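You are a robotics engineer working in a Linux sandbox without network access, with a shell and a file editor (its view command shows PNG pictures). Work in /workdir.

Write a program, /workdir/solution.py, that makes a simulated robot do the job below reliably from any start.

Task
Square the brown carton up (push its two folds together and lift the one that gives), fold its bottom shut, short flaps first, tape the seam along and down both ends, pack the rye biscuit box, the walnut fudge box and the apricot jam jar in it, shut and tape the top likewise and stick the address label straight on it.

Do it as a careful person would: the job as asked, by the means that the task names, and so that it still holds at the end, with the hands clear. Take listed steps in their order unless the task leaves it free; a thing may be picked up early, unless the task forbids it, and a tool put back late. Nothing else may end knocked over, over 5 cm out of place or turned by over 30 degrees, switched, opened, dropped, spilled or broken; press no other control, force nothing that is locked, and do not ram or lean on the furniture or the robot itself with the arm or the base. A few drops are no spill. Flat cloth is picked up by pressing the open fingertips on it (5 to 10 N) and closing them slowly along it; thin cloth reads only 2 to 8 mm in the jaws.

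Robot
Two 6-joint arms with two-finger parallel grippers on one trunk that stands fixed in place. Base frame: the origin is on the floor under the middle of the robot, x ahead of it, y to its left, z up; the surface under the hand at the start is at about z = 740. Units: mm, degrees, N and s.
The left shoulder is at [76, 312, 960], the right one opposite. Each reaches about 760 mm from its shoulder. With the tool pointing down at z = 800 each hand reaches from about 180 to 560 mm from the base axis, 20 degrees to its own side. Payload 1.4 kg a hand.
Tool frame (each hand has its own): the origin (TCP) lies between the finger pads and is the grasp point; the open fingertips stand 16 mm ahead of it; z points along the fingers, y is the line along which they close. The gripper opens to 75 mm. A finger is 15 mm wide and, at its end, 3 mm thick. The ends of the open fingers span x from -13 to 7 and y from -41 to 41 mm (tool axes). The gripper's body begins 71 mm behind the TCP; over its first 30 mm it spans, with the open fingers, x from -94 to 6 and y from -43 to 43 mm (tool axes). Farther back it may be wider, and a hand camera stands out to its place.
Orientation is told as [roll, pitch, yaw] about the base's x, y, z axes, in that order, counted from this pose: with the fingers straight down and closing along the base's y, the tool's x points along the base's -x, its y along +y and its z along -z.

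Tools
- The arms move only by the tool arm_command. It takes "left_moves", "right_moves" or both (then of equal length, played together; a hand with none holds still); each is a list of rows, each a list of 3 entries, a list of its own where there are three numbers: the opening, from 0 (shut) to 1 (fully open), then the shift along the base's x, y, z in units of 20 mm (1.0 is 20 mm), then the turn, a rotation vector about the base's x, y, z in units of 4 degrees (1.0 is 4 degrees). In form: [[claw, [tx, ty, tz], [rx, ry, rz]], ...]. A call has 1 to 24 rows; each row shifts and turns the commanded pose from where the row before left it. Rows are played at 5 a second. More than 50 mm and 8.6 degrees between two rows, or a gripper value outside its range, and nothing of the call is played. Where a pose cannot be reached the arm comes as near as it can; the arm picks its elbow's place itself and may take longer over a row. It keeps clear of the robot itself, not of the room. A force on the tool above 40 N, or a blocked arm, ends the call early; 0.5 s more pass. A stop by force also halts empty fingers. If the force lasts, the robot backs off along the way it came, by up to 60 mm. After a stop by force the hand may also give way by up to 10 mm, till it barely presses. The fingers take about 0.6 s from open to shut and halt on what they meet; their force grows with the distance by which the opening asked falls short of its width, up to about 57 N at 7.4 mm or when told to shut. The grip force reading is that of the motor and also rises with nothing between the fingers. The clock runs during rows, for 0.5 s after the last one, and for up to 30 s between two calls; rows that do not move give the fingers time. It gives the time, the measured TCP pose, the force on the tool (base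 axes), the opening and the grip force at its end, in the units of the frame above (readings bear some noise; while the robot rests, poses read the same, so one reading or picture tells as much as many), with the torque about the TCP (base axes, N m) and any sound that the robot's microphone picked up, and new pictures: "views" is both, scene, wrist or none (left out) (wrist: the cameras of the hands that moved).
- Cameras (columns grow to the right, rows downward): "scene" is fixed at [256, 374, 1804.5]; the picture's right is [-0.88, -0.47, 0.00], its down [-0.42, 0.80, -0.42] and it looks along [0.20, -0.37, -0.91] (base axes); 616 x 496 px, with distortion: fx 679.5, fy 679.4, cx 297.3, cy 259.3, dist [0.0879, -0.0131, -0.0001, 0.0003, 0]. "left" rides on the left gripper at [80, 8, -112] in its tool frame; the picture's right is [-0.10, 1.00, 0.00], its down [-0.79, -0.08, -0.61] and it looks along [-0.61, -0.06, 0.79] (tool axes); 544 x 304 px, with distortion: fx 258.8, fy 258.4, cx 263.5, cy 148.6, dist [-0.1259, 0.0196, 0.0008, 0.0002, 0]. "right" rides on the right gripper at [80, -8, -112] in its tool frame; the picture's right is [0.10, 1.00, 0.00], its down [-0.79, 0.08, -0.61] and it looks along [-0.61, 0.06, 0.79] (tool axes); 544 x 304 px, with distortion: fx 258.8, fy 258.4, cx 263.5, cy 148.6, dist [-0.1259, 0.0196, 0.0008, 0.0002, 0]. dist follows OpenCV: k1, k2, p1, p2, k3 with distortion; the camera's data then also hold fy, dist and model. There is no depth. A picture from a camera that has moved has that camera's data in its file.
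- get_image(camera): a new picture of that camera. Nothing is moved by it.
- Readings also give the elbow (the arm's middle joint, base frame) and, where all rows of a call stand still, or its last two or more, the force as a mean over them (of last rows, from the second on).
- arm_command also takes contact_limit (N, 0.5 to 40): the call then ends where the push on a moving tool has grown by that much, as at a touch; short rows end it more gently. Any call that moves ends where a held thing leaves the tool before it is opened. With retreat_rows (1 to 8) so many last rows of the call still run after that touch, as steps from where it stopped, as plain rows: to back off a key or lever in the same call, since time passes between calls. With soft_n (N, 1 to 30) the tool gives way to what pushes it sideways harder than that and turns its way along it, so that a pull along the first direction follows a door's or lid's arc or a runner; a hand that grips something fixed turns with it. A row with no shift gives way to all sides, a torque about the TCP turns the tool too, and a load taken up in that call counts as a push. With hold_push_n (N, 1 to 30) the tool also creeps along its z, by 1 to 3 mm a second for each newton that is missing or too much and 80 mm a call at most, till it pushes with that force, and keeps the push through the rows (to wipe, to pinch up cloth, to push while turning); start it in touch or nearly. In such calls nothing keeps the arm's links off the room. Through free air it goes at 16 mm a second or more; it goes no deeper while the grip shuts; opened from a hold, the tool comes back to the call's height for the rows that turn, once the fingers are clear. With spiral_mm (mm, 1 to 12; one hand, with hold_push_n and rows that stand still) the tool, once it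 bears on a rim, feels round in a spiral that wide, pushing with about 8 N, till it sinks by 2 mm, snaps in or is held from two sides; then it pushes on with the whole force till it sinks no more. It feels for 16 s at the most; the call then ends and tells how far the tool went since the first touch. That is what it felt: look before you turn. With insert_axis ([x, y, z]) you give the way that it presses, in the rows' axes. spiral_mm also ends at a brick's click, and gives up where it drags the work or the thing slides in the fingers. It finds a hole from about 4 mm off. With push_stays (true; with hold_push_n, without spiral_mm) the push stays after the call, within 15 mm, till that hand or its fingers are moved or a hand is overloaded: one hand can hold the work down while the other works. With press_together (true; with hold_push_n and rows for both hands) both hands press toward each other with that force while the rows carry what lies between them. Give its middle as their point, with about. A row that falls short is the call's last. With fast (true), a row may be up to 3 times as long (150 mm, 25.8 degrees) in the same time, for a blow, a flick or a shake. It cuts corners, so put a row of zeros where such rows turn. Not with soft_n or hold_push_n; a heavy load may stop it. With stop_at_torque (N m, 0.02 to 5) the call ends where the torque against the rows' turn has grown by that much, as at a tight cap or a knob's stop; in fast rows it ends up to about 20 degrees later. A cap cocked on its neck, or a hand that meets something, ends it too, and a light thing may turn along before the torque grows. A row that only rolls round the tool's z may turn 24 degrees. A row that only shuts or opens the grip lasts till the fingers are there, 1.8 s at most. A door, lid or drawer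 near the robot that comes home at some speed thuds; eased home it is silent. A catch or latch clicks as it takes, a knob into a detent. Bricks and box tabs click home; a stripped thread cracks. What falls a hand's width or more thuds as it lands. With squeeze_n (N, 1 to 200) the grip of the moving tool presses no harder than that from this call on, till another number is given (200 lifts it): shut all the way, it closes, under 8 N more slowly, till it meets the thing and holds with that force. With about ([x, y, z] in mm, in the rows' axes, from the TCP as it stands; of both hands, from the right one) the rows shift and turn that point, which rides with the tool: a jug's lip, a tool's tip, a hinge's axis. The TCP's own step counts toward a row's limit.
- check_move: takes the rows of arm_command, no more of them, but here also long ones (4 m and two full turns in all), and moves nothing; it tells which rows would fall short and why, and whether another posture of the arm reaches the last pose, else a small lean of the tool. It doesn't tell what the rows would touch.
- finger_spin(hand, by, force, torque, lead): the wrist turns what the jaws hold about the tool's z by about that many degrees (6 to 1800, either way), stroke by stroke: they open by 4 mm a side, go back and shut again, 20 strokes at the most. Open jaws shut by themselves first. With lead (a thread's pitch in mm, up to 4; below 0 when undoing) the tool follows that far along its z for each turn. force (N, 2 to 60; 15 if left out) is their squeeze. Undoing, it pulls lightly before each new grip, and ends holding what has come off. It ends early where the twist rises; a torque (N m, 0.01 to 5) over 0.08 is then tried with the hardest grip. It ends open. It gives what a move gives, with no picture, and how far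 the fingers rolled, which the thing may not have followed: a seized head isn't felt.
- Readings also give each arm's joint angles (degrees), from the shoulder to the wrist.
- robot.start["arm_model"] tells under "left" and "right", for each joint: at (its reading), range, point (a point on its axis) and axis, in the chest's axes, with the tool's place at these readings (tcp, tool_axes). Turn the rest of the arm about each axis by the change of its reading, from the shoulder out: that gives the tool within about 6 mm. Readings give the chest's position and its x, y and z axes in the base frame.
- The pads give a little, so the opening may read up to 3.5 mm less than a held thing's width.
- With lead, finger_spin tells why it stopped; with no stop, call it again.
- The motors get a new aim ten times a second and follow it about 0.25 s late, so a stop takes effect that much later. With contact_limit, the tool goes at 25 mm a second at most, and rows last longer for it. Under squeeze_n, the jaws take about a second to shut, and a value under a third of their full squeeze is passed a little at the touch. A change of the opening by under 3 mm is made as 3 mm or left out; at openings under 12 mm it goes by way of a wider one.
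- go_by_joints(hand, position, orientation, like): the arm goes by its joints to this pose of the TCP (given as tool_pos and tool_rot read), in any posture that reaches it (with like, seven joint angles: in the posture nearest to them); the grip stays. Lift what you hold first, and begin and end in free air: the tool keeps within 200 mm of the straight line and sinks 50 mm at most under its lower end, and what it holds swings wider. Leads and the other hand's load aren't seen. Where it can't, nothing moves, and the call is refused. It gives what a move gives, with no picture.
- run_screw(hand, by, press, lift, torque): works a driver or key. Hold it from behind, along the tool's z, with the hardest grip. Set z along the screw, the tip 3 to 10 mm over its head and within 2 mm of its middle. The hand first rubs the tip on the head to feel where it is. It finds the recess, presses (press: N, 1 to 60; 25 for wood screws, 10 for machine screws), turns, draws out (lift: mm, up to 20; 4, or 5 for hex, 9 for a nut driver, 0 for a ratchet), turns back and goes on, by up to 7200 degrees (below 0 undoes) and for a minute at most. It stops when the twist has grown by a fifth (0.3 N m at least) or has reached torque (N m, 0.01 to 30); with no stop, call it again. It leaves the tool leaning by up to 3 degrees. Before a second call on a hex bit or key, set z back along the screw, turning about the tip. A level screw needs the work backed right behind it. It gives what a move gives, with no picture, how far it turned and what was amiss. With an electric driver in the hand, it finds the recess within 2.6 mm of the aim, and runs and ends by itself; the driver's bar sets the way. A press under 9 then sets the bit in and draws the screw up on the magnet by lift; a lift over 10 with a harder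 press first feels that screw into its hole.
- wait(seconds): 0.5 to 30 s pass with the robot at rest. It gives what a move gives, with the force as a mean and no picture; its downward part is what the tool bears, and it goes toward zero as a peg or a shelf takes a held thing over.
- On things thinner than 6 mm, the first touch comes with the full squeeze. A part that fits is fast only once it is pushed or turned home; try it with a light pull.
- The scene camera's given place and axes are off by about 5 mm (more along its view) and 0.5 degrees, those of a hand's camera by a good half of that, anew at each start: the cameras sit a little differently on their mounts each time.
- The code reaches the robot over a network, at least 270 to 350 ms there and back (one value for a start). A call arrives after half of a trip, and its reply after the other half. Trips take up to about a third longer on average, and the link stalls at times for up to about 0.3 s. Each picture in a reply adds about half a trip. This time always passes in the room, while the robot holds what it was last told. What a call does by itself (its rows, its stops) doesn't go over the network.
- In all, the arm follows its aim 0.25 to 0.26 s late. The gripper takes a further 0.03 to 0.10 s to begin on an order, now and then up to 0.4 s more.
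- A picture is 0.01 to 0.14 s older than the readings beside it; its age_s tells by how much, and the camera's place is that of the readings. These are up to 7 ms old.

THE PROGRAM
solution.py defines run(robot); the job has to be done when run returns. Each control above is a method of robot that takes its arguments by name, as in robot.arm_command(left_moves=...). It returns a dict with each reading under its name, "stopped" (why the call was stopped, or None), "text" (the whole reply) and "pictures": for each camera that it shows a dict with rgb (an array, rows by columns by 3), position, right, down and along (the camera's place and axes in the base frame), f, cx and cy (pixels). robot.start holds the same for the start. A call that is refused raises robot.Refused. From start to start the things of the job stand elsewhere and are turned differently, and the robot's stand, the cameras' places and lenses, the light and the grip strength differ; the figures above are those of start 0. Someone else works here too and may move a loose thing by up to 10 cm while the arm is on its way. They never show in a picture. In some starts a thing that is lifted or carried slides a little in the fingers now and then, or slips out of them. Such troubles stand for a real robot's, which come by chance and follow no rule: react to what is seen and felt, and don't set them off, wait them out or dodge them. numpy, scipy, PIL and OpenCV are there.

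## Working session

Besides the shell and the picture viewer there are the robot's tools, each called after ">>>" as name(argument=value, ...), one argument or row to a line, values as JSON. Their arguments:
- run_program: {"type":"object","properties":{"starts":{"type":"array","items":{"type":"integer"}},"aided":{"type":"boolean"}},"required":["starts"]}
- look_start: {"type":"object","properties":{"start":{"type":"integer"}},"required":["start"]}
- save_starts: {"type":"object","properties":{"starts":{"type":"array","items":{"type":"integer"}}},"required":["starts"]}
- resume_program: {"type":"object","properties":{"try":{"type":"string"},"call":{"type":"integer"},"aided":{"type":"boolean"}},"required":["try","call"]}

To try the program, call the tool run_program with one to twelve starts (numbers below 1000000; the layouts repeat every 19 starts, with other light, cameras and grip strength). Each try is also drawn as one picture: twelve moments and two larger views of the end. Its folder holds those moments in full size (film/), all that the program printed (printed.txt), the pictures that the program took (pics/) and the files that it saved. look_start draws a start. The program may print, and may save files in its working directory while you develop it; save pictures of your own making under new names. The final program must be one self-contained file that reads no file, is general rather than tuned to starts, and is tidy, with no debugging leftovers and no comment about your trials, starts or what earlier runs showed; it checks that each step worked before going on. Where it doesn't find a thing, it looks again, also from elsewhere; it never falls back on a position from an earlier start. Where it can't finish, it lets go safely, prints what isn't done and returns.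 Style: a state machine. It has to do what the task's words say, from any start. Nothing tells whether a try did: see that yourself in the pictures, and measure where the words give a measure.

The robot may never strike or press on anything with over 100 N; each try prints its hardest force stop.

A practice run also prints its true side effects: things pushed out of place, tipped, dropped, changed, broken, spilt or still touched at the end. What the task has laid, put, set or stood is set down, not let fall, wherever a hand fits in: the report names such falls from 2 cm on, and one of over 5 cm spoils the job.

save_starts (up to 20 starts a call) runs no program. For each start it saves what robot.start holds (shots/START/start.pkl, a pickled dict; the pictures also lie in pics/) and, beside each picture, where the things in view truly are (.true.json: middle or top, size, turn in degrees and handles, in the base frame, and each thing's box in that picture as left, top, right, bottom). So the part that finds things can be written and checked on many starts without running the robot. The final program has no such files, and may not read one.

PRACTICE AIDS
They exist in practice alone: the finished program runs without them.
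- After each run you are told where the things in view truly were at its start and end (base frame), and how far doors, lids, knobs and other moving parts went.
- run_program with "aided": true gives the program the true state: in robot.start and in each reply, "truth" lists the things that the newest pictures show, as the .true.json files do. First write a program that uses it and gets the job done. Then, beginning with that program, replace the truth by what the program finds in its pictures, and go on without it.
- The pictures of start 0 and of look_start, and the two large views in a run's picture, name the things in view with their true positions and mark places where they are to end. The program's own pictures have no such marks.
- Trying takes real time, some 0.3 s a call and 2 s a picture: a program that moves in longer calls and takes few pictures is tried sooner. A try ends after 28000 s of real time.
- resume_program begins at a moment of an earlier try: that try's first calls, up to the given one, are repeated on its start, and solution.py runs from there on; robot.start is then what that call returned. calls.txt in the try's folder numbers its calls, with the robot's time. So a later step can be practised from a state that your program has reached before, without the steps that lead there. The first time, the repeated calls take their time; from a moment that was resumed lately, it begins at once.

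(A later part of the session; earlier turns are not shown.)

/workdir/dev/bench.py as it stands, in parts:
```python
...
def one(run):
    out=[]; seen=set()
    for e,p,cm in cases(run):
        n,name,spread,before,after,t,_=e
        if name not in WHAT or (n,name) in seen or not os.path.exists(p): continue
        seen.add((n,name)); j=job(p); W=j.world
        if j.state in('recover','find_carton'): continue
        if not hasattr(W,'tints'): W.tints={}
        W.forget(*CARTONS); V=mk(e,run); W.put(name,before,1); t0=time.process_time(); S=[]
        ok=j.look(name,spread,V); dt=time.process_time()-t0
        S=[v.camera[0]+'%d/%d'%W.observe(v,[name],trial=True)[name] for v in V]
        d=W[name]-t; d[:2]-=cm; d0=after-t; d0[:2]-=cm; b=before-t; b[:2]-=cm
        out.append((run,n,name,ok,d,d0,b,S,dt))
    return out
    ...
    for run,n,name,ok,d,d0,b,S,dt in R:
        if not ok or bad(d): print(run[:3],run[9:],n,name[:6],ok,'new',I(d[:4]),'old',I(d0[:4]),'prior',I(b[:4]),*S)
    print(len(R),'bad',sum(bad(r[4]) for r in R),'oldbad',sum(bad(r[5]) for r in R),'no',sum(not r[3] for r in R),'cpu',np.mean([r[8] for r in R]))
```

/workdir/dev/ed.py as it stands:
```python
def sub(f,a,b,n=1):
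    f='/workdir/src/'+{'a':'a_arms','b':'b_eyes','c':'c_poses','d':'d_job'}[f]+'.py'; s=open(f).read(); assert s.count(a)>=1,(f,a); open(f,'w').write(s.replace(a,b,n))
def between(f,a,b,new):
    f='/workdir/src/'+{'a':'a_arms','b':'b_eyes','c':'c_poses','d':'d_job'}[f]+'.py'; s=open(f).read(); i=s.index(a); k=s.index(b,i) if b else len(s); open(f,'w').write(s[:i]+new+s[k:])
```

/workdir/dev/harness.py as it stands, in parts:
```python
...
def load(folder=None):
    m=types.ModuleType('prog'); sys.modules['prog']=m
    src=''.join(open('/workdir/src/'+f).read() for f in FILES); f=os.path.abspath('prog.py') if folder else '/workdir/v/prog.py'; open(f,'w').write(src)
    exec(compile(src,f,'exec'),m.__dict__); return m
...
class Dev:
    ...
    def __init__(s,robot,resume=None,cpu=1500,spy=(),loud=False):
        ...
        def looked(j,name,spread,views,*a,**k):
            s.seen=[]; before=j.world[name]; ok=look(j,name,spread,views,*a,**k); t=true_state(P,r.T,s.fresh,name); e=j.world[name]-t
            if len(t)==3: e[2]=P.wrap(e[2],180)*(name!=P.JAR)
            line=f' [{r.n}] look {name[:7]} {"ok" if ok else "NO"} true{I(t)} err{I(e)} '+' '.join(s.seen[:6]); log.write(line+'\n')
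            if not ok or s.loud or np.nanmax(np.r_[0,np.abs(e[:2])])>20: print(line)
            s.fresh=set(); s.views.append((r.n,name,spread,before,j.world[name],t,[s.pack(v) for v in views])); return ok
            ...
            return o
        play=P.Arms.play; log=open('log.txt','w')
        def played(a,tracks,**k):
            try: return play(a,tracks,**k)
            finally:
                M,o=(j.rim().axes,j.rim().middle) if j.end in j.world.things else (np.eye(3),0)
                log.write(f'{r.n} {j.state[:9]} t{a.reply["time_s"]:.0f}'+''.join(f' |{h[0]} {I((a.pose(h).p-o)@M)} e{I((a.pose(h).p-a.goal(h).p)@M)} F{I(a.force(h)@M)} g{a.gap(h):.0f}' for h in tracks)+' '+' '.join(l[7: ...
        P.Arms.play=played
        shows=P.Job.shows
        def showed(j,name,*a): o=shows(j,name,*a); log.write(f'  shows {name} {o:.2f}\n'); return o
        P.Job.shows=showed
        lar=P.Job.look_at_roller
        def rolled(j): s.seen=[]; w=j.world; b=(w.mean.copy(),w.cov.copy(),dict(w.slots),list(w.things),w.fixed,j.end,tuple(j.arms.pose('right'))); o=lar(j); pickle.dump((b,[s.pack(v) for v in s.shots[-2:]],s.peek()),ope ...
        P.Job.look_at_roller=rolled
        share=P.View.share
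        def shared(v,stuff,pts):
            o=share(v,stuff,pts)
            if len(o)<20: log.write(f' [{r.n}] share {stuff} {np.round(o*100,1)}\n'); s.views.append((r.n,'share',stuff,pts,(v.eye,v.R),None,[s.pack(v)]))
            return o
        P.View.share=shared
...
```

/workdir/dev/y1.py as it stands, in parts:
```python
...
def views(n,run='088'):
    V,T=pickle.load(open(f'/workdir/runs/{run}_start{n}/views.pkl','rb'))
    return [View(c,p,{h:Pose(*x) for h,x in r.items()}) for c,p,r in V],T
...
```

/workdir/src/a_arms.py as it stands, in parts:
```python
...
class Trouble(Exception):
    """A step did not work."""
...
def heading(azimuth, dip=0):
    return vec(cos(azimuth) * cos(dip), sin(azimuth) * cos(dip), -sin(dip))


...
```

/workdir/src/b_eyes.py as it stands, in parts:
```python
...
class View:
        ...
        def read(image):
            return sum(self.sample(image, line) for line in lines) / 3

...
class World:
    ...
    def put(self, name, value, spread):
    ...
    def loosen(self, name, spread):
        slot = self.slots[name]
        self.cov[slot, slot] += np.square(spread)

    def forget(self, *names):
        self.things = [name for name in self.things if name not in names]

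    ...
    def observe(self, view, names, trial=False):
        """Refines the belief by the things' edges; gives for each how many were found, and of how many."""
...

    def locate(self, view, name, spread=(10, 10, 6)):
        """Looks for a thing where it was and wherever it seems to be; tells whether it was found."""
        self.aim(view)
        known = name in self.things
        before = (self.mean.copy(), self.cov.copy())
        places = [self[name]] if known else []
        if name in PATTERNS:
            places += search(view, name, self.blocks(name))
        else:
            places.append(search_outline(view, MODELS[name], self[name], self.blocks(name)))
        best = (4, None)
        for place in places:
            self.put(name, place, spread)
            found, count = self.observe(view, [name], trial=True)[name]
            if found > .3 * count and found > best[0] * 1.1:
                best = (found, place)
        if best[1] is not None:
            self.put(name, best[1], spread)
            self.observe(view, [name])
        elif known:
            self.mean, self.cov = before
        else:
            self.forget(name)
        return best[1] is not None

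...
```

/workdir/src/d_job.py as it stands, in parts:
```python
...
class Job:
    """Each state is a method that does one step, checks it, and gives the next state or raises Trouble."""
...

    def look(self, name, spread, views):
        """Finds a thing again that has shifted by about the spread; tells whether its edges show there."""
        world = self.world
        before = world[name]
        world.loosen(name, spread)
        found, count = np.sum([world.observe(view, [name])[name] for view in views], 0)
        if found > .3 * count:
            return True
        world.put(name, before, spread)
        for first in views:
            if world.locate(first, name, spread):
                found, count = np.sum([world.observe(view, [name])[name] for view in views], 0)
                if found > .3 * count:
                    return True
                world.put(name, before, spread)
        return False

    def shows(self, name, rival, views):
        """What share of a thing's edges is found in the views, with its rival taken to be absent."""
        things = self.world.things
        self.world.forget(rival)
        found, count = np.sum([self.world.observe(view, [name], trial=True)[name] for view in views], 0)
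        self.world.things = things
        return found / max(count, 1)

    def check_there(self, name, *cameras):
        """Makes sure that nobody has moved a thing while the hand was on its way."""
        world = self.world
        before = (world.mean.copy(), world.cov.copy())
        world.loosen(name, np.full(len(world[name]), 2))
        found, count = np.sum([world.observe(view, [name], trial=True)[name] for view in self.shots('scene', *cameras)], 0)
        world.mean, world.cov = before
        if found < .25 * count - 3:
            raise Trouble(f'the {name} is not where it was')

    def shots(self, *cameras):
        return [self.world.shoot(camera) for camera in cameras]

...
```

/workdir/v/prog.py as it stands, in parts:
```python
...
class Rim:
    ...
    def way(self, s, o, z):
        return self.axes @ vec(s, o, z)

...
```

```bash
cd /workdir/dev; cat > t1.py <<'E'
import pickle,numpy as np
R=pickle.load(open('/workdir/v/bench.pkl','rb'))
for name in ('bottom','top','lying carton','flat carton'):
    o=[]
    for r in R:
        if r[2]==name and r[3]:
            f=np.array([[int(x) for x in s[1:].split('/')] for s in r[7]]); sh=f[f[:,1]>30]; o.append((round(f[:,0].sum()/f[:,1].sum(),2),round((sh[:,0]/sh[:,1]).min(),2)))
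    print(name,sorted(o))
E
python t1.py | sed 's/np.float64//g'; timeout 100 python vw.py 129_start40:226 129_start39:94 129_start42:106; grep -E "^(16[0-9]|2[0-2][0-9]) | \[(1[6-9]|2[0-2])" ../runs/129_start40/log.txt | cut -c1-150 | tail -32
```

```text
bottom [((0.33), (0.27)), ((0.34), (0.3)), ((0.38), (0.3)), ((0.42), (0.38)), ((0.45), (0.34)), ((0.45), (0.41)), ((0.45), (0.44)), ((0.45), (0.45)), ((0.46), (0.43)), ((0.47), (0.35)), ((0.47), (0.38)), ((0.48), (0.4)), ((0.51), (0.45)), ((0.51), (0.47)), ((0.51), (0.49)), ((0.52), (0.42)), ((0.53), (0.47))]
top [((0.45), (0.31)), ((0.48), (0.29))]
lying carton [((0.36), (0.0)), ((0.39), (0.17)), ((0.42), (0.0)), ((0.42), (0.05)), ((0.43), (0.41)), ((0.44), (0.4)), ((0.45), (0.35)), ((0.48), (0.42)), ((0.48), (0.43)), ((0.48), (0.47)), ((0.49), (0.43)), ((0.49), (0.47)), ((0.49), (0.48)), ((0.49), (0.48)), ((0.5), (0.05)), ((0.5), (0.49)), ((0.51), (0.16)), ((0.51), (0.4)), ((0.51), (0.43)), ((0.52), (0.36)), ((0.52), (0.44)), ((0.52), (0.46)), ((0.52), (0.5)), ((0.54), (0.38)), ((0.54), (0.49)), ((0.55), (0.44)), ((0.55), (0.45)), ((0.55), (0.46)), ((0.57), (0.44)), ((0.57), (0.51)), ((0.57), (0.56)), ((0.58), (0.45)), ((0.58), (0.51)), ((0.58), (0.54)), ((0.72), (0.72)), ((0.74), (0.71))]
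flat carton [((0.46), (0.33)), ((0.47), (0.34)), ((0.48), (0.24)), ((0.52), (0.38)), ((0.54), (0.43)), ((0.57), (0.23)), ((0.57), (0.43)), ((0.57), (0.48)), ((0.58), (0.42)), ((0.58), (0.46)), ((0.6), (0.49)), ((0.6), (0.57)), ((0.61), (0.57)), ((0.62), (0.32)), ((0.62), (0.56)), ((0.65), (0.31)), ((0.65), (0.53)), ((0.65), (0.6)), ((0.66), (0.27)), ((0.66), (0.27)), ((0.66), (0.5)), ((0.66), (0.56)), ((0.66), (0.56)), ((0.67), (0.26)), ((0.67), (0.33)), ((0.68), (0.31)), ((0.69), (0.49)), ((0.69), (0.53)), ((0.71), (0.5)), ((0.72), (0.53)), ((0.75), (0.73)), ((0.77), (0.64)), ((0.78), (0.61)), ((0.79), (0.53)), ((0.79), (0.64)), ((0.81), (0.6))]
161 stand_up t423 |r (459,30,987) e(0,0,0) F(-7,-11,10) g2 
162 stand_up t425 |r (450,21,972) e(-9,-9,-15) F(-1,-4,2) g44 
163 stand_up t426 |r (435,-5,1012) e(-14,-20,-28) F(-6,-9,-9) g44 
165 place_car t434 |r (-45,-135,90) e(2,7,-9) F(-1,1,0) g75 
167 place_car t438 |l (127,124,88) e(-3,0,1) F(0,1,1) g75 
 [169] look bottom ok true(420,-23,147,-8,0,0,2,1) err(-1,4,0,0,-1,0,11,-1) s84/194 r81/169 l92/212
 [181] look bottom ok true(438,-7,148,-9,0,0,1,1) err(-2,3,0,0,-1,0,2,0) s79/192 r93/175 l118/238
 [184] look gun ok true(436,-305,0) err(-7,4,1) r55/103 s51/75
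200 fold_shor t510 |r (-44,-134,90) e(3,8,-9) F(2,-1,0) g75 
202 fold_shor t514 |l (123,125,92) e(-3,1,0) F(-1,0,2) g75 
 [204] look bottom ok true(437,-12,147,-8,0,0,-8,-8) err(-3,3,0,0,-1,0,0,0) s128/260 r108/177 l130/246
205 fold_shor t521 |l (142,7,51) e(-3,1,-2) F(-2,0,1) g0 
206 fold_shor t525 |r (-88,-4,61) e(3,6,-9) F(0,0,1) g75 
207 fold_shor t526 |l (123,3,53) e(-2,0,-2) F(2,1,-1) g0 |r (-70,-5,66) e(2,7,-11) F(-3,3,0) g75 
208 fold_shor t528 |l (103,0,55) e(-1,2,-3) F(2,-1,2) g0 |r (-47,-7,70) e(-2,9,-9) F(0,-1,0) g75 
209 fold_shor t530 |l (79,-3,59) e(0,1,-3) F(3,0,-2) g0 |r (-57,-6,70) e(-1,8,-9) F(0,-3,-1) g75 
210 fold_shor t532 |l (53,-5,49) e(-11,-1,11) F(3,0,5) g0 |r (-66,-5,69) e(-1,9,-10) F(-2,1,1) g75 
211 fold_shor t534 |l (35,-15,20) e(-33,-6,30) F(3,1,13) g0 |r (-76,-7,68) e(2,7,-11) F(1,-2,-2) g75 
212 fold_shor t539 |l (108,-7,24) e(-26,-4,48) F(3,0,13) g0 
213 fold_shor t540 |r (-92,-3,71) e(3,8,-8) F(3,-4,-1) g75 
214 fold_shor t542 |l (102,-8,20) e(-31,-6,58) F(5,-1,15) g0 |r (-88,-6,70) e(2,7,-12) F(-3,3,2) g37 
215 fold_shor t544 |l (98,-7,23) e(-25,-4,50) F(6,0,13) g0 |r (-62,-5,75) e(-8,10,-7) F(-1,-3,1) g37 
216 fold_shor t546 |l (98,-7,23) e(-25,-4,51) F(4,1,14) g0 |r (-54,3,68) e(-12,16,-3) F(0,-4,2) g37 
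217 fold_shor t548 |l (98,-7,23) e(-28,-4,54) F(4,1,13) g0 |r (-45,4,54) e(-13,23,1) F(-2,0,7) g37 
218 fold_shor t550 |l (98,-3,24) e(-25,-7,44) F(4,-2,9) g0 |r (-38,0,32) e(-7,37,16) F(0,-3,24) g38 
219 fold_shor t553 |l (79,-3,50) e(-3,-10,3) F(7,-1,2) g0 |r (-47,19,27) e(-18,47,19) F(-4,-2,25) g38 
220 fold_shor t556 |l (43,-25,39) e(-41,-34,53) F(12,-9,23) g0 
221 fold_shor t558 |r (-22,-13,5) e(-23,29,-9) F(-8,6,1) g75 
222 fold_shor t560 |r (-6,-36,2) e(-18,19,-3) F(-12,4,5) g74 
223 fold_shor t562 |l (76,12,37) e(4,-1,-10) F(2,0,-4) g0 
224 fold_long t565 |l (130,93,73) e(-5,-1,2) F(0,-1,2) g45 
 [226] look bottom NO true(370,44,155,-19,5,26,-55,-10) err(64,-54,-8,11,90,68,46,2) s7/155 l6/152
```

View /workdir/v/a.png

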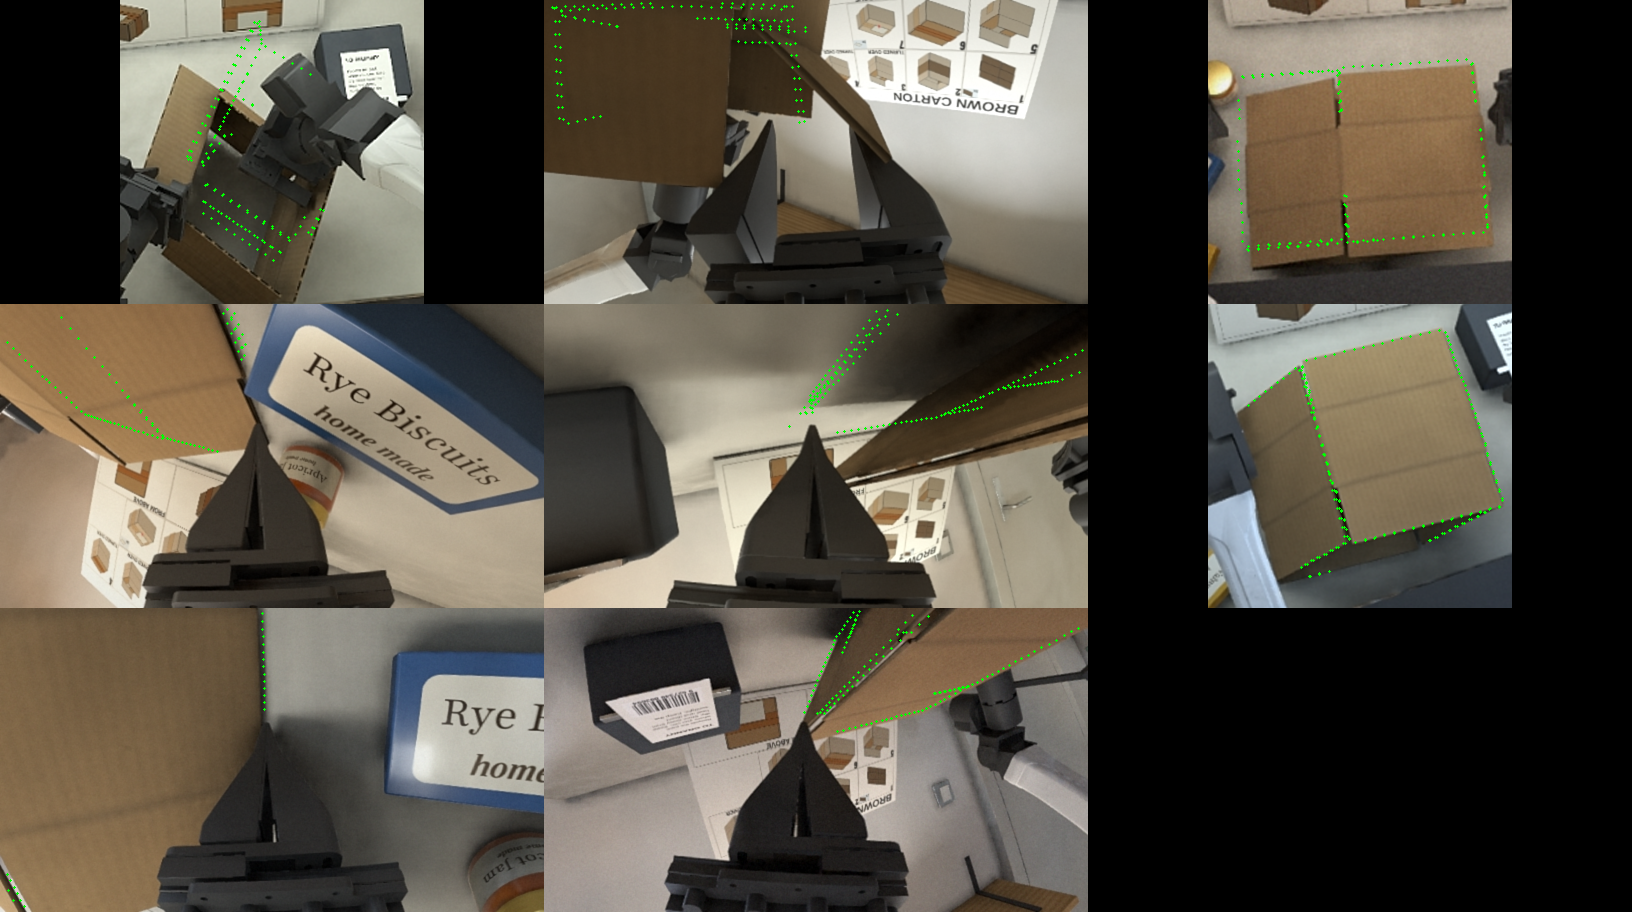

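```bash
cd /workdir; ls runs/129_start40 | grep -v state_; ls runs/129_start40/film; cat runs/129_start40/printed.txt | cut -c1-200 | tail -12; for k in 39 41 46 44; do echo == $k; grep -vE "look (flat|lying)" runs/129_start$k/printed.txt | cut -c1-220 | head -12; done
```

```text
calls.txt
film
film.png
log.txt
pics
printed.txt
prog.py
solution.py
views.pkl
00_0s.png
01_38s.png
02_82s.png
03_122s.png
04_175s.png
05_252s.png
06_282s.png
07_349s.png
08_439s.png
09_474s.png
10_544s.png
11_568s.png
  TROUBLE 99 
100 recover; 106 find_carton; 113 stand_up;    [119] ['stopped in row 13 (right hand): the held thing left the tool; the commanded pose is now th']
stand_up: stopped in row 13 (right hand): the held thing left the tool; the commanded pose is now the measured one
  TROUBLE 119 
120 recover; 126 find_carton; 133 stand_up;    [139] ['stopped in row 8 (right hand): the held thing left the tool; the commanded pose is now the']
stand_up: stopped in row 8 (right hand): the held thing left the tool; the commanded pose is now the measured one
  TROUBLE 139 
140 recover; 146 find_carton; 153 stand_up;    [161] ['right hand out of reach, approached as far as the arm can: row 21 (row 21: the arm would m']
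163 place_carton; 176 place_carton; 181 turn_gun; 195 spread; 199 fold_short; 223 fold_long;  [226] look bottom NO true(370,44,155,-19,5,26,-55,-10) err(64,-54,-8,11,90,68,46,2) s7/155 l6/152
fold_long: the carton is not to be seen
  TROUBLE 226  ## box(83,11,8,-19,5,26,-55,-10)
todo ['fold and tape the bottom', 'pack the rye biscuit box', 'pack the walnut fudge box', 'pack the apricot jam jar', 'fold and tape the top', 'put the tape gun back', 'stick the label on'] 342s cpu 
== 39
 survey fl(5,0) fe(3,-1) gu(1,1) ry(5,-1) ap(4,-1) wa(6,0)
square: the flat carton is not to be seen
  TROUBLE 94 
108 overbend;    [111] ['stopped in row 4 (left hand): the force on the tool passed its limit at 48 N (the readings']
overbend: stopped in row 4 (left hand): the force on the tool passed its limit at 48 N (the readings are from after the stop); the commanded pose is now the measured one
  TROUBLE 111 
112 recover;    [114] ['left hand out of reach, approached as far as the arm can: row 3 (row 3: the arm would meet']
   [115] ['left hand out of reach, approached as far as the arm can: row 1 (row 1: the arm would meet']
125 overbend;    [130] ['stopped in row 3 (left hand): the force on the tool passed its limit at 40 N (the readings']
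overbend: stopped in row 3 (left hand): the force on the tool passed its limit at 40 N (the readings are from after the stop); the commanded pose is now the measured one
  TROUBLE 130 
131 recover;    [133] ['left hand out of reach, approached as far as the arm can: row 2 (row 2: the arm would meet']
== 41
 survey fl(5,-6) fe(-1,-8) ry(12,-7) wa(12,-4) ap(8,-9) gu(-5,-3)
38 make_room; 38 square; square: the carton stayed flat
  TROUBLE 66 
67 recover; 73 find_carton; todo ['square the carton up', 'fold and tape the bottom', 'pack the rye biscuit box', 'pack the walnut fudge box', 'pack the apricot jam jar', 'fold and tape the top', 'put the tape gun back',
Traceback (most recent call last):
  File "solution.py", line 3, in run
    def run(robot): Dev(robot,spy=('tape',)).run(most=70,troubles=4)
                    ~~~~~~~~~~~~~~~~~~~~~~~~~~~~^^^^^^^^^^^^^^^^^^^^
== 46
 survey fl(-2,1) fe(0,1) ry(-1,0) wa(-1,0) ap(-2,-1) gu(0,3)
38 make_room; 48 make_room; 57 make_room; 66 make_room; 75 make_room; 84 make_room; 93 make_room; 93 square; 119 square; square: there is no room beside the folds
  TROUBLE 119 
133 overbend;    [137] ['stopped in row 6 (right hand): the force on the tool passed its limit at 41 N (the reading']
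overbend: stopped in row 6 (right hand): the force on the tool passed its limit at 41 N (the readings are from after the stop); the commanded pose is now the measured one
  TROUBLE 137 
151 overbend; overbend: the fold slipped from the fingers
  TROUBLE 160 
174 overbend; overbend: the fold slipped from the fingers
  TROUBLE 183 
197 overbend;    [201] ['stopped in row 6 (right hand): the force on the tool passed its limit at 41 N (the reading']
overbend: stopped in row 6 (right hand): the force on the tool passed its limit at 41 N (the readings are from after the stop); the commanded pose is now the measured one
== 44
 survey fl(3,2) fe(-2,0) ry(4,2) wa(5,2) ap(3,-1) gu(-6,3)
38 make_room; 48 make_room; 48 square; 73 square; 93 square; 112 square; 112 make_room; 121 make_room; 121 square; 141 square; 164 overbend; 176 stand_up;    [182] ['stopped in row 7 (right hand): the held thing left the
stand_up: stopped in row 7 (right hand): the held thing left the tool; the commanded pose is now the measured one
  TROUBLE 182 
183 recover; 186 find_carton; 193 stand_up;    [199] ['stopped in row 7 (right hand): the held thing left the tool; the commanded pose is now the']
stand_up: stopped in row 7 (right hand): the held thing left the tool; the commanded pose is now the measured one
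  TROUBLE 199 
214 stand_up;    [220] ['stopped in row 7 (right hand): the held thing left the tool; the commanded pose is now the']
stand_up: stopped in row 7 (right hand): the held thing left the tool; the commanded pose is now the measured one
  TROUBLE 220 
221 recover; 227 find_carton; 235 stand_up;    [241] ['stopped in row 7 (right hand): the held thing left the tool; the commanded pose is now the']
stand_up: stopped in row 7 (right hand): the held thing left the tool; the commanded pose is now the measured one
```

```bash
cd /workdir; for k in 41 39; do echo == $k; awk '/square|make_room|overbend|look flat|look lying|shows/' runs/129_start$k/log.txt | cut -c1-170 | head -60; done
```

```text
== 41
39 square t121 |l (443,134,792) e(-1,2,0) F(-1,-1,0) g0 
40 square t125 |r (326,-241,795) e(0,-1,1) F(1,0,1) g0 
 [43] look flat ca ok true(370,34,-108) err(5,-5,-1) s145/254 l79/113 r67/106
44 square t128 |l (445,133,767) e(-1,2,0) F(-1,0,0) g0 |r (326,-241,770) e(0,-1,1) F(0,-1,1) g0 
45 square t132 |l (445,132,753) e(0,0,0) F(3,1,2) g0 
46 square t133 |l (445,131,753) e(0,1,2) F(1,3,4) g0 
47 square t134 |l (445,130,756) e(0,0,-2) F(3,-1,-1) g0 
48 square t138 |r (325,-240,755) e(0,0,0) F(0,-2,1) g0 
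49 square t140 |r (324,-240,754) e(-1,-1,2) F(-4,-6,14) g0 
50 square t141 |r (326,-239,760) e(0,0,-1) F(1,0,-3) g0 
51 square t142 |l (446,130,755) e(0,1,-1) F(-4,3,3) g0 |r (327,-239,757) e(0,0,0) F(-2,1,1) g0 
52 square t144 |l (440,118,756) e(3,7,-7) F(6,4,1) g0 |r (332,-229,759) e(-2,-7,-5) F(-1,-2,-1) g0 
53 square t146 |l (441,121,755) e(0,2,-2) F(6,3,3) g0 |r (330,-231,761) e(0,-1,0) F(-2,0,0) g0 
54 square t148 |l (440,118,756) e(0,1,-2) F(1,1,0) g0 |r (330,-231,761) e(0,-1,0) F(-1,-1,2) g0 
55 square t150 |l (440,118,755) e(-1,0,-2) F(2,1,2) g0 |r (331,-230,761) e(1,-1,0) F(-2,-2,2) g0 
56 square t151 |l (439,117,756) e(4,13,-8) F(-4,6,2) g0 |r (332,-228,761) e(-3,-11,-7) F(0,-6,-3) g0 
57 square t153 |l (438,114,756) e(13,33,-20) F(7,16,2) g0 |r (333,-225,765) e(-11,-28,-20) F(-4,-15,0) g0 
58 square t155 |l (437,112,757) e(19,47,-30) F(12,24,5) g0 |r (334,-223,779) e(-16,-42,-33) F(-5,-25,1) g0 
59 square t156 |l (435,110,757) e(23,56,-37) F(5,30,3) g0 |r (335,-222,779) e(-18,-50,-41) F(-12,-31,4) g0 
60 square t159 |l (438,115,756) e(13,33,-20) F(8,14,2) g0 |r (339,-209,829) e(-13,-34,-26) F(-5,-16,-3) g0 
61 square t163 |l (436,108,759) e(-1,-1,-2) F(-2,0,0) g0 |r (385,-77,906) e(1,0,1) F(-2,-3,0) g0 
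62 square t168 |l (441,118,756) e(-1,-1,-2) F(-1,0,0) g0 |r (336,-209,830) e(1,0,1) F(0,0,1) g0 
63 square t170 |r (332,-222,887) e(1,1,-2) F(-1,0,-1) g0 
  shows lying carton 0.19
  shows flat carton 0.34
== 39
46 make_room t153 |l (363,114,799) e(-2,0,3) F(-2,2,1) g0 
47 make_room t158 |r (270,-30,802) e(1,-2,1) F(-2,-2,1) g0 
48 make_room t161 |l (366,114,764) e(-8,-2,9) F(0,1,12) g0 |r (270,-30,768) e(-3,10,13) F(-2,-2,13) g0 
49 make_room t167 |l (405,198,763) e(-15,-15,9) F(-3,-4,12) g0 |r (386,24,766) e(-32,-2,20) F(-10,-4,13) g0 
50 make_room t168 |l (405,198,763) e(-13,-14,7) F(-4,-3,9) g0 |r (386,24,767) e(-32,1,19) F(-2,2,12) g0 
51 make_room t172 |l (422,195,855) e(-1,0,-1) F(1,0,-1) g0 |r (386,28,861) e(-1,1,0) F(-4,-1,0) g0 
 [54] look flat ca ok true(387,171,-97) err(3,-2,0) s85/163 l76/91 r83/102
55 make_room t179 |l (390,191,797) e(0,1,1) F(-1,1,1) g0 
56 make_room t181 |r (348,24,798) e(-2,1,0) F(4,2,-1) g0 
57 make_room t184 |l (390,191,764) e(-5,-3,8) F(3,-1,11) g0 |r (349,20,766) e(1,12,12) F(3,0,16) g0 
58 make_room t187 |l (346,212,763) e(22,-13,3) F(6,-2,12) g0 |r (323,38,767) e(14,7,9) F(7,-3,18) g0 
59 make_room t188 |l (347,211,764) e(22,-13,3) F(3,-2,12) g0 |r (324,39,767) e(11,4,9) F(3,-5,16) g0 
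60 make_room t192 |l (327,214,856) e(0,1,0) F(0,0,-2) g0 |r (326,42,857) e(-1,0,-1) F(1,0,-2) g0 
 [63] look flat ca ok true(348,190,-90) err(4,-1,-1) s77/146 l78/94 r81/91
64 square t201 |l (391,309,796) e(0,1,2) F(1,0,1) g0 
65 square t204 |r (379,-79,795) e(-2,2,1) F(2,1,-1) g0 
 [68] look flat ca ok true(348,190,-90) err(4,-1,-1) s118/204 l77/105 r97/165
69 square t207 |l (390,310,769) e(-1,1,3) F(-1,0,2) g0 |r (382,-81,771) e(-1,1,1) F(0,0,2) g0 
70 square t209 |l (394,308,763) e(0,0,0) F(1,0,2) g0 
71 square t211 |l (395,305,762) e(0,-1,2) F(-2,1,1) g0 
72 square t213 |l (399,305,759) e(0,0,0) F(2,0,-2) g0 
73 square t214 |l (399,303,759) e(-1,0,2) F(0,0,2) g0 
74 square t216 |l (400,302,758) e(0,0,0) F(0,-1,1) g0 
75 square t218 |l (399,301,756) e(-1,1,1) F(-1,0,2) g0 
76 square t219 |l (400,301,763) e(-1,0,0) F(0,-1,0) g0 
77 square t223 |r (381,-81,755) e(0,0,0) F(-2,1,2) g0 
78 square t225 |r (383,-79,755) e(-1,1,1) F(-7,-5,10) g0 
79 square t226 |r (384,-79,760) e(0,1,-1) F(1,0,-2) g0 
80 square t227 |l (395,306,759) e(3,-2,3) F(1,-1,6) g0 |r (384,-81,758) e(1,-1,0) F(1,0,2) g0 
81 square t230 |l (390,297,757) e(6,8,-2) F(2,4,4) g0 |r (382,-65,760) e(-1,-11,-8) F(0,-5,-2) g0 
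82 square t233 |l (391,300,755) e(3,-1,1) F(3,1,2) g0 |r (382,-66,762) e(1,-1,-1) F(-2,-2,1) g0 
83 square t234 |l (387,301,756) e(-1,1,0) F(3,1,-1) g0 |r (382,-66,762) e(1,0,0) F(-2,-2,0) g0 
84 square t236 |l (389,299,756) e(-2,0,-1) F(2,1,0) g0 |r (382,-66,762) e(0,0,-1) F(-2,-2,1) g0 
85 square t238 |l (390,299,757) e(-3,1,-1) F(2,2,-1) g0 |r (381,-67,762) e(-1,-1,-1) F(0,-1,0) g0 
86 square t240 |l (392,297,758) e(4,15,-6) F(1,7,-1) g0 |r (382,-64,763) e(-2,-17,-11) F(-2,-6,2) g0 
87 square t242 |l (394,294,758) e(14,37,-17) F(2,16,-1) g0 |r (382,-60,765) e(-2,-43,-31) F(-1,-18,-1) g0 
88 square t244 |l (397,291,759) e(24,52,-28) F(0,24,0) g0 |r (382,-57,778) e(1,-64,-51) F(1,-25,-1) g0 
89 square t245 |l (396,290,758) e(27,62,-36) F(0,28,2) g0 |r (382,-55,780) e(4,-75,-61) F(-2,-32,-1) g0 
90 square t248 |l (383,274,765) e(3,17,-11) F(1,4,-2) g0 |r (387,-5,861) e(5,-11,-6) F(0,-4,-1) g0 
91 square t253 |l (391,310,784) e(-2,0,-1) F(0,0,0) g0 |r (382,-77,784) e(0,1,-1) F(-2,0,-2) g0 
 [94] look flat ca NO true(320,180,-90) err(33,10,-1) s69/211 l9/100 r12/150 s69/197 s67/197 l20/103
 [108] look flat ca NO true(320,180,-90) err(10,4,0) s79/212 l12/84 r10/127 s78/212 s78/212 l6/84
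 [108] look lying c ok true(320,180,-90,-,-) err(4,0,0,-,-) s165/268 l75/97 r93/128
  shows lying carton 0.70
 [108] look lying c ok true(320,180,-90,-,-) err(4,0,0,-,-) s162/268 l75/97 r93/128
  shows lying carton 0.69
109 overbend t294 |l (321,302,793) e(-3,1,-1) F(1,1,-1) g0 
110 overbend t297 |r (320,-54,880) e(-1,2,-2) F(3,2,-1) g44 
111 overbend t299 |l (322,299,756) e(0,0,0) F(0,2,1) g0 |r (320,-56,854) e(0,0,0) F(0,0,0) g44 
 [125] look flat ca NO true(319,177,-90) err(9,3,1) s84/212 l7/82 r11/132 s85/212 s81/212 l0/79
 [125] look lying c ok true(319,177,-90,-,-) err(4,0,0,-,-) s163/249 l73/94 r94/123
  shows lying carton 0.72
 [125] look lying c ok true(319,177,-90,-,-) err(4,0,0,-,-) s165/263 l73/93 r94/123
  shows lying carton 0.71
126 overbend t336 |l (322,298,795) e(-1,0,0) F(1,1,-1) g0 
127 overbend t339 |r (321,-61,880) e(0,-2,0) F(2,2,1) g44 
128 overbend t341 |l (321,297,754) e(-2,0,5) F(-10,12,28) g0 |r (321,-60,851) e(0,-2,0) F(0,-1,1) g44 
129 overbend t343 |r (320,-59,806) e(-1,-2,1) F(-1,0,1) g44 
130 overbend t344 |l (320,293,756) e(0,0,0) F(-2,0,2) g0 |r (321,-52,806) e(0,0,0) F(1,2,0) g44 
```

```bash
cd /workdir/dev; cat > e.py <<'E'
from ed import *
between('d',"    def look(self, name, spread, views):","    def shots(self",'''    def look(self, name, spread, views):
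        """Finds a thing again that has shifted by about the spread, or else farther.

        Gives the share of its edges that shows there, or 0 if that is too little.
        """
        world = self.world
        start = world.belief()
        best = (0, 0, start)
        for width, first in product((1, 2, None), range(len(views))):
            if best[1] > .42:
                break
            world.believe(start)
            if width:
                world.loosen(name, np.multiply(spread, width))
            elif not world.locate(views[first], name, np.maximum(spread, np.resize((9, 9, 5, 0, 0, 0, 0, 0), len(spread)))):
                continue
            for view in views[first + (not width):] + views[:first]:
                world.observe(view, [name])
            found, count = world.count_edges(name, views)
            score = (found - .2 * count) * (1 if width else .85)
            if score > best[0] and found > .3 * count:
                best = (score, found / count, world.belief())
        world.believe(best[2])
        return best[1]

    def check_there(self, name, *cameras):
        """Makes sure that nobody has moved a thing while the hands were on their way."""
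        world = self.world
        before = world.belief()
        world.loosen(name, np.full(len(world[name]), 2))
        found, count = world.count_edges(name, self.shots('scene', *cameras))
        world.believe(before)
        if found < .25 * count - 3:
            raise Trouble(f'the {name} is not where it was')

''')
sub('b','''    def forget(self''','''    def belief(self):
        return self.mean.copy(), self.cov.copy()

    def believe(self, belief):
        self.mean, self.cov = (part.copy() for part in belief)

    def forget(self''')
sub('b',"before = (self.mean.copy(), self.cov.copy())","before = self.belief()")
sub('b',"            self.mean, self.cov = before\n","            self.believe(before)\n")
sub('b','''    def locate(self''','''    def count_edges(self, name, views):
        return np.sum([self.observe(view, [name], trial=True)[name] for view in views], 0)

    def locate(self''')
E
python e.py; python - <<'E'
s=open('bench.py').read()
s=s.replace("W.put(name,before,1);","before=before.copy(); rg=np.random.default_rng(n); K=float(os.environ.get('K',0)); before[:3]+=K*np.r_[heading(rg.uniform(0,360))[:2],rg.normal()/5]; W.put(name,before,1);")
s=s.replace("name[:6],ok,","name[:6],round(ok,2),")
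open('bench.py','w').write(s)
s=open('harness.py').read()
a=s.index("        shows=P.Job.shows"); b=s.index("        lar=P.Job")
s=s[:a]+s[b:]
s=s.replace('''{"ok" if ok else "NO"}''','''{"%.2f"%ok if ok else "NO"}''')
open('harness.py','w').write(s)
E
time timeout 500 python bench.py 129_; K=25 timeout 500 python bench.py 129_
```

```text
129 38 110 bottom 0 new (37,56,4,3) old (37,56,4,3) prior (37,56,4,3) s8/200 r6/231 l3/268
129 39 94 flat c 0 new (29,9,-1) old (29,9,-1) prior (29,9,-1) s28/204 l8/98 r0/148
129 40 226 bottom 0 new (67,-55,-8,11) old (67,-55,-8,11) prior (67,-55,-8,11) s5/154 l3/151
129 42 106 lying  0.37 new (3,7,-5,0) old (2,3,-2,0) prior (4,11,-6,-9) s65/226 l0/29 r80/128
95 bad 4 oldbad 7 no 3 cpu 0.9942099113578948
129 38 66 lying  0.4 new (-3,-5,0,9) old (0,-1,1,1) prior (23,-8,-3,10) s115/206 l34/80 r4/97
129 38 110 bottom 0 new (60,45,5,3) old (37,56,4,3) prior (60,45,5,3) s2/189 r6/201 l4/268
129 39 68 flat c 0.47 new (-11,-1,2) old (0,-1,-1) prior (-25,1,4) s82/210 l66/105 r75/160
129 39 94 flat c 0 new (30,34,2) old (29,9,-1) prior (30,34,2) s0/209 l3/75 r1/146
129 40 65 lying  0.4 new (-1,-4,0,9) old (-1,-1,0,3) prior (21,10,2,11) s125/213 l27/92 r0/76
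129 40 156 lying  0.51 new (0,7,1,-3) old (0,6,0,-3) prior (16,18,1,0) s69/82 r112/269
129 40 226 bottom 0 new (55,-77,1,11) old (67,-55,-8,11) prior (55,-77,1,11) s2/158 l3/113
129 42 106 lying  0.35 new (6,15,-2,-9) old (2,3,-2,0) prior (28,8,-5,-9) s113/207 l2/53 r4/86
129 43 52 flat c 0.44 new (-16,-6,4) old (-4,0,1) prior (-22,-18,3) s79/213 l71/123 r85/206
129 43 76 lying  0.32 new (-6,-6,1,9) old (-4,1,2,1) prior (10,-22,12,10) s119/248 l9/79 r6/103
129 44 53 flat c 0.5 new (18,-2,-3) old (1,-1,-1) prior (27,1,-5) s3/32 l97/163 r56/113
129 44 98 flat c 0.47 new (12,-1,-5) old (1,-3,-1) prior (25,-10,-7) s5/34 l64/132 r65/114
129 44 146 flat c 0.6 new (7,-4,0) old (5,-2,0) prior (14,-24,1) s0/0 l93/118 r38/101
129 44 164 lying  0.39 new (4,-8,-3,7) old (2,-6,-2,6) prior (25,8,4,9) s0/1 l7/73 r48/68
129 46 98 flat c 0.44 new (19,-1,-4) old (1,1,0) prior (24,-9,-6) s11/68 l56/107 r84/169
129 47 74 lying  0 new (24,-12,1,13) old (1,0,-1,3) prior (24,-12,1,13) s24/311 l12/90 r9/133
129 50 52 flat c 0.48 new (-16,-5,1) old (-2,0,1) prior (-20,-17,2) s45/136 l85/129 r71/153
129 50 76 lying  0 new (2,-23,8,11) old (-2,1,0,0) prior (2,-23,8,11) s12/125 l0/88 r18/104
95 bad 18 oldbad 7 no 5 cpu 1.3785003965157896
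real	1m9.325s
user	2m11.332s
sys	0m0.891s
```

```bash
cd /workdir/dev; cat > e.py <<'E'
from ed import *
sub('d','''        start = world.belief()
        best = (0, 0, start)
''','''        start, before = world.belief(), world[name]
        best = (0, 0, start, False)
''')
sub('d',"            if best[1] > .42:\n","            if best[3]:\n")
sub('d','''                best = (score, found / count, world.belief())
''','''                likely = not width or (np.abs(world[name] - before) < 2 * width * np.add(spread, .3))[:3].all()
                best = (score, found / count, world.belief(), likely and found > .42 * count)
''')
E
python e.py; K=25 timeout 500 python bench.py 129_ | grep -v lying; cat film.py | head -20; ls ../runs/129_start46/film ../runs/129_start39/film; awk '/square|make_room|look flat|look lying|shows/' ../runs/129_start46/log.txt | grep -E "look|shows|^(9[4-9]|1[01][0-9]) " | cut -c1-150 | head -48;  python film.py 129_start46:0,4,6,7 129_start39:0,6,8,9
```

```text
129 38 110 bottom 0 new (60,45,5,3) old (37,56,4,3) prior (60,45,5,3) s2/189 r6/201 l4/268
129 39 94 flat c 0 new (30,34,2) old (29,9,-1) prior (30,34,2) s0/209 l3/75 r1/146
129 40 226 bottom 0 new (55,-77,1,11) old (67,-55,-8,11) prior (55,-77,1,11) s2/158 l3/113
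129 44 53 flat c 0.57 new (12,-2,-3) old (1,-1,-1) prior (27,1,-5) s3/30 l101/163 r64/111
129 44 98 flat c 0.54 new (12,-6,-2) old (1,-3,-1) prior (25,-10,-7) s5/35 l91/131 r51/108
129 44 146 flat c 0.6 new (7,-4,0) old (5,-2,0) prior (14,-24,1) s0/0 l93/118 r38/101
95 bad 14 oldbad 7 no 5 cpu 2.6880889254421056
import sys,glob
from PIL import Image
ims=[]
for a in sys.argv[1:]:
    r,ks=a.split(':')
    for k in ks.split(','):
        ims.append(Image.open(sorted(glob.glob(f'/workdir/runs/{r}/film/*'))[int(k)]).crop((70,0,570,400)))
c=min(len(ims),3); o=Image.new('RGB',(500*c,400*-(-len(ims)//c)))
for i,m in enumerate(ims): o.paste(m,(500*(i%c),400*(i//c)))
o.save('/workdir/v/a.png')
../runs/129_start39/film:
00_0s.png
01_22s.png
02_52s.png
03_83s.png
04_114s.png
05_153s.png
06_172s.png
07_204s.png
08_253s.png
09_294s.png
10_336s.png
11_369s.png

../runs/129_start46/film:
00_0s.png
01_39s.png
02_69s.png
03_122s.png
04_148s.png
05_190s.png
06_228s.png
07_282s.png
08_329s.png
09_413s.png
10_478s.png
11_507s.png
 [48] look flat ca ok true(318,129,-81) err(0,0,0) s41/123 l74/78 r79/92
 [57] look flat ca ok true(338,134,-93) err(-1,0,0) s34/111 l66/76 r76/85
 [66] look flat ca ok true(354,157,-93) err(0,0,0) s30/112 l79/85 r83/92
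 [75] look flat ca ok true(357,159,-95) err(0,0,0) s29/109 l76/83 r82/92
 [84] look flat ca ok true(356,160,-94) err(0,-1,0) s30/109 l77/83 r83/93
 [93] look flat ca ok true(358,159,-95) err(0,0,0) s28/109 l79/84 r85/94
94 square t239 |l (409,279,796) e(2,3,3) F(2,0,0) g0 
95 square t242 |r (366,-111,793) e(-2,2,-2) F(2,2,-2) g0 
 [98] look flat ca ok true(358,159,-95) err(0,0,0) s33/63 l83/112 r100/158
99 square t245 |l (408,274,768) e(2,0,3) F(1,-1,3) g0 |r (368,-113,773) e(0,0,0) F(0,-1,2) g0 
100 square t248 |l (408,267,765) e(0,0,0) F(1,0,0) g0 
101 square t249 |l (408,266,764) e(0,0,2) F(0,0,3) g0 
102 square t251 |l (407,263,763) e(0,0,0) F(1,0,2) g0 
103 square t253 |l (407,262,762) e(0,1,1) F(-1,0,4) g0 
104 square t255 |l (407,261,761) e(0,0,0) F(-1,0,0) g0 
105 square t257 |l (407,259,761) e(-1,0,2) F(1,1,5) g0 
106 square t258 |l (407,259,765) e(0,-1,-1) F(2,1,-1) g0 
107 square t261 |r (367,-112,756) e(0,0,0) F(-8,-4,9) g0 
108 square t263 |r (367,-112,756) e(-1,-1,1) F(-17,-11,25) g0 
109 square t264 |r (370,-111,762) e(1,0,-1) F(2,1,-2) g0 
110 square t266 |l (405,270,758) e(1,-7,3) F(3,-3,3) g0 |r (368,-108,760) e(0,1,0) F(-1,-1,1) g0 
111 square t269 |l (403,264,758) e(2,1,-1) F(0,0,2) g0 |r (370,-89,766) e(0,-4,-2) F(-1,-1,0) g0 
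112 square t271 |l (403,268,757) e(-2,-4,3) F(2,2,8) g0 |r (370,-91,764) e(2,1,1) F(-1,-2,2) g0 
113 square t273 |l (404,268,757) e(-3,-3,4) F(2,4,7) g0 |r (368,-91,762) e(2,0,1) F(-2,-1,2) g0 
114 square t275 |l (404,267,757) e(-5,-2,3) F(2,5,8) g0 |r (369,-90,763) e(2,0,1) F(-1,-1,2) g0 
115 square t276 |l (404,254,759) e(-1,1,-1) F(-1,0,2) g0 |r (369,-75,770) e(-1,-4,-3) F(0,-1,0) g0 
116 square t279 |l (410,277,778) e(-1,-3,-2) F(0,-1,-2) g0 |r (368,-102,785) e(2,1,2) F(2,1,-2) g0 
 [119] look flat ca ok true(357,184,-93) err(0,1,0) s43/63 l56/73 r85/157
 [133] look flat ca ok true(357,184,-93) err(-1,1,0) s109/232 l67/83 r87/131
  shows flat carton 0.59
 [133] look lying c ok true(357,184,-93,-,-) err(-1,3,0,-,-) s128/184 l62/81 r93/118
  shows lying carton 0.73
 [133] look lying c NO true(357,184,-93,-,-) err(-15,-140,0,-,-) s88/268 l15/74 r23/162 s88/269 s97/268 l13/76
 [151] look flat ca ok true(357,184,-93) err(-2,-1,0) s110/232 l66/83 r89/134
  shows flat carton 0.59
 [151] look lying c ok true(357,184,-93,-,-) err(-2,0,0,-,-) s125/201 l60/81 r86/120
  shows lying carton 0.69
 [151] look lying c NO true(357,184,-93,-,-) err(-16,-142,0,-,-) s96/263 l15/74 r28/163 s103/263 s95/261 l15/73
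 [174] look flat ca ok true(357,184,-93) err(-1,-1,0) s111/232 l65/83 r90/134
  shows flat carton 0.58
 [174] look lying c ok true(357,184,-93,-,-) err(-1,0,0,-,-) s128/188 l65/79 r90/120
  shows lying carton 0.73
 [174] look lying c NO true(357,184,-93,-,-) err(-16,-142,0,-,-) s89/261 l15/76 r24/164 s89/258 s89/261 l12/74
 [197] look flat ca ok true(357,184,-93) err(-1,-1,0) s108/232 l66/83 r87/131
  shows flat carton 0.59
 [197] look lying c ok true(357,184,-93,-,-) err(-2,1,0,-,-) s115/185 l58/77 r80/116
  shows lying carton 0.67
 [197] look lying c NO true(357,184,-93,-,-) err(-16,-142,0,-,-) s106/268 l15/70 r23/165 s97/266 s96/268 l12/72
```

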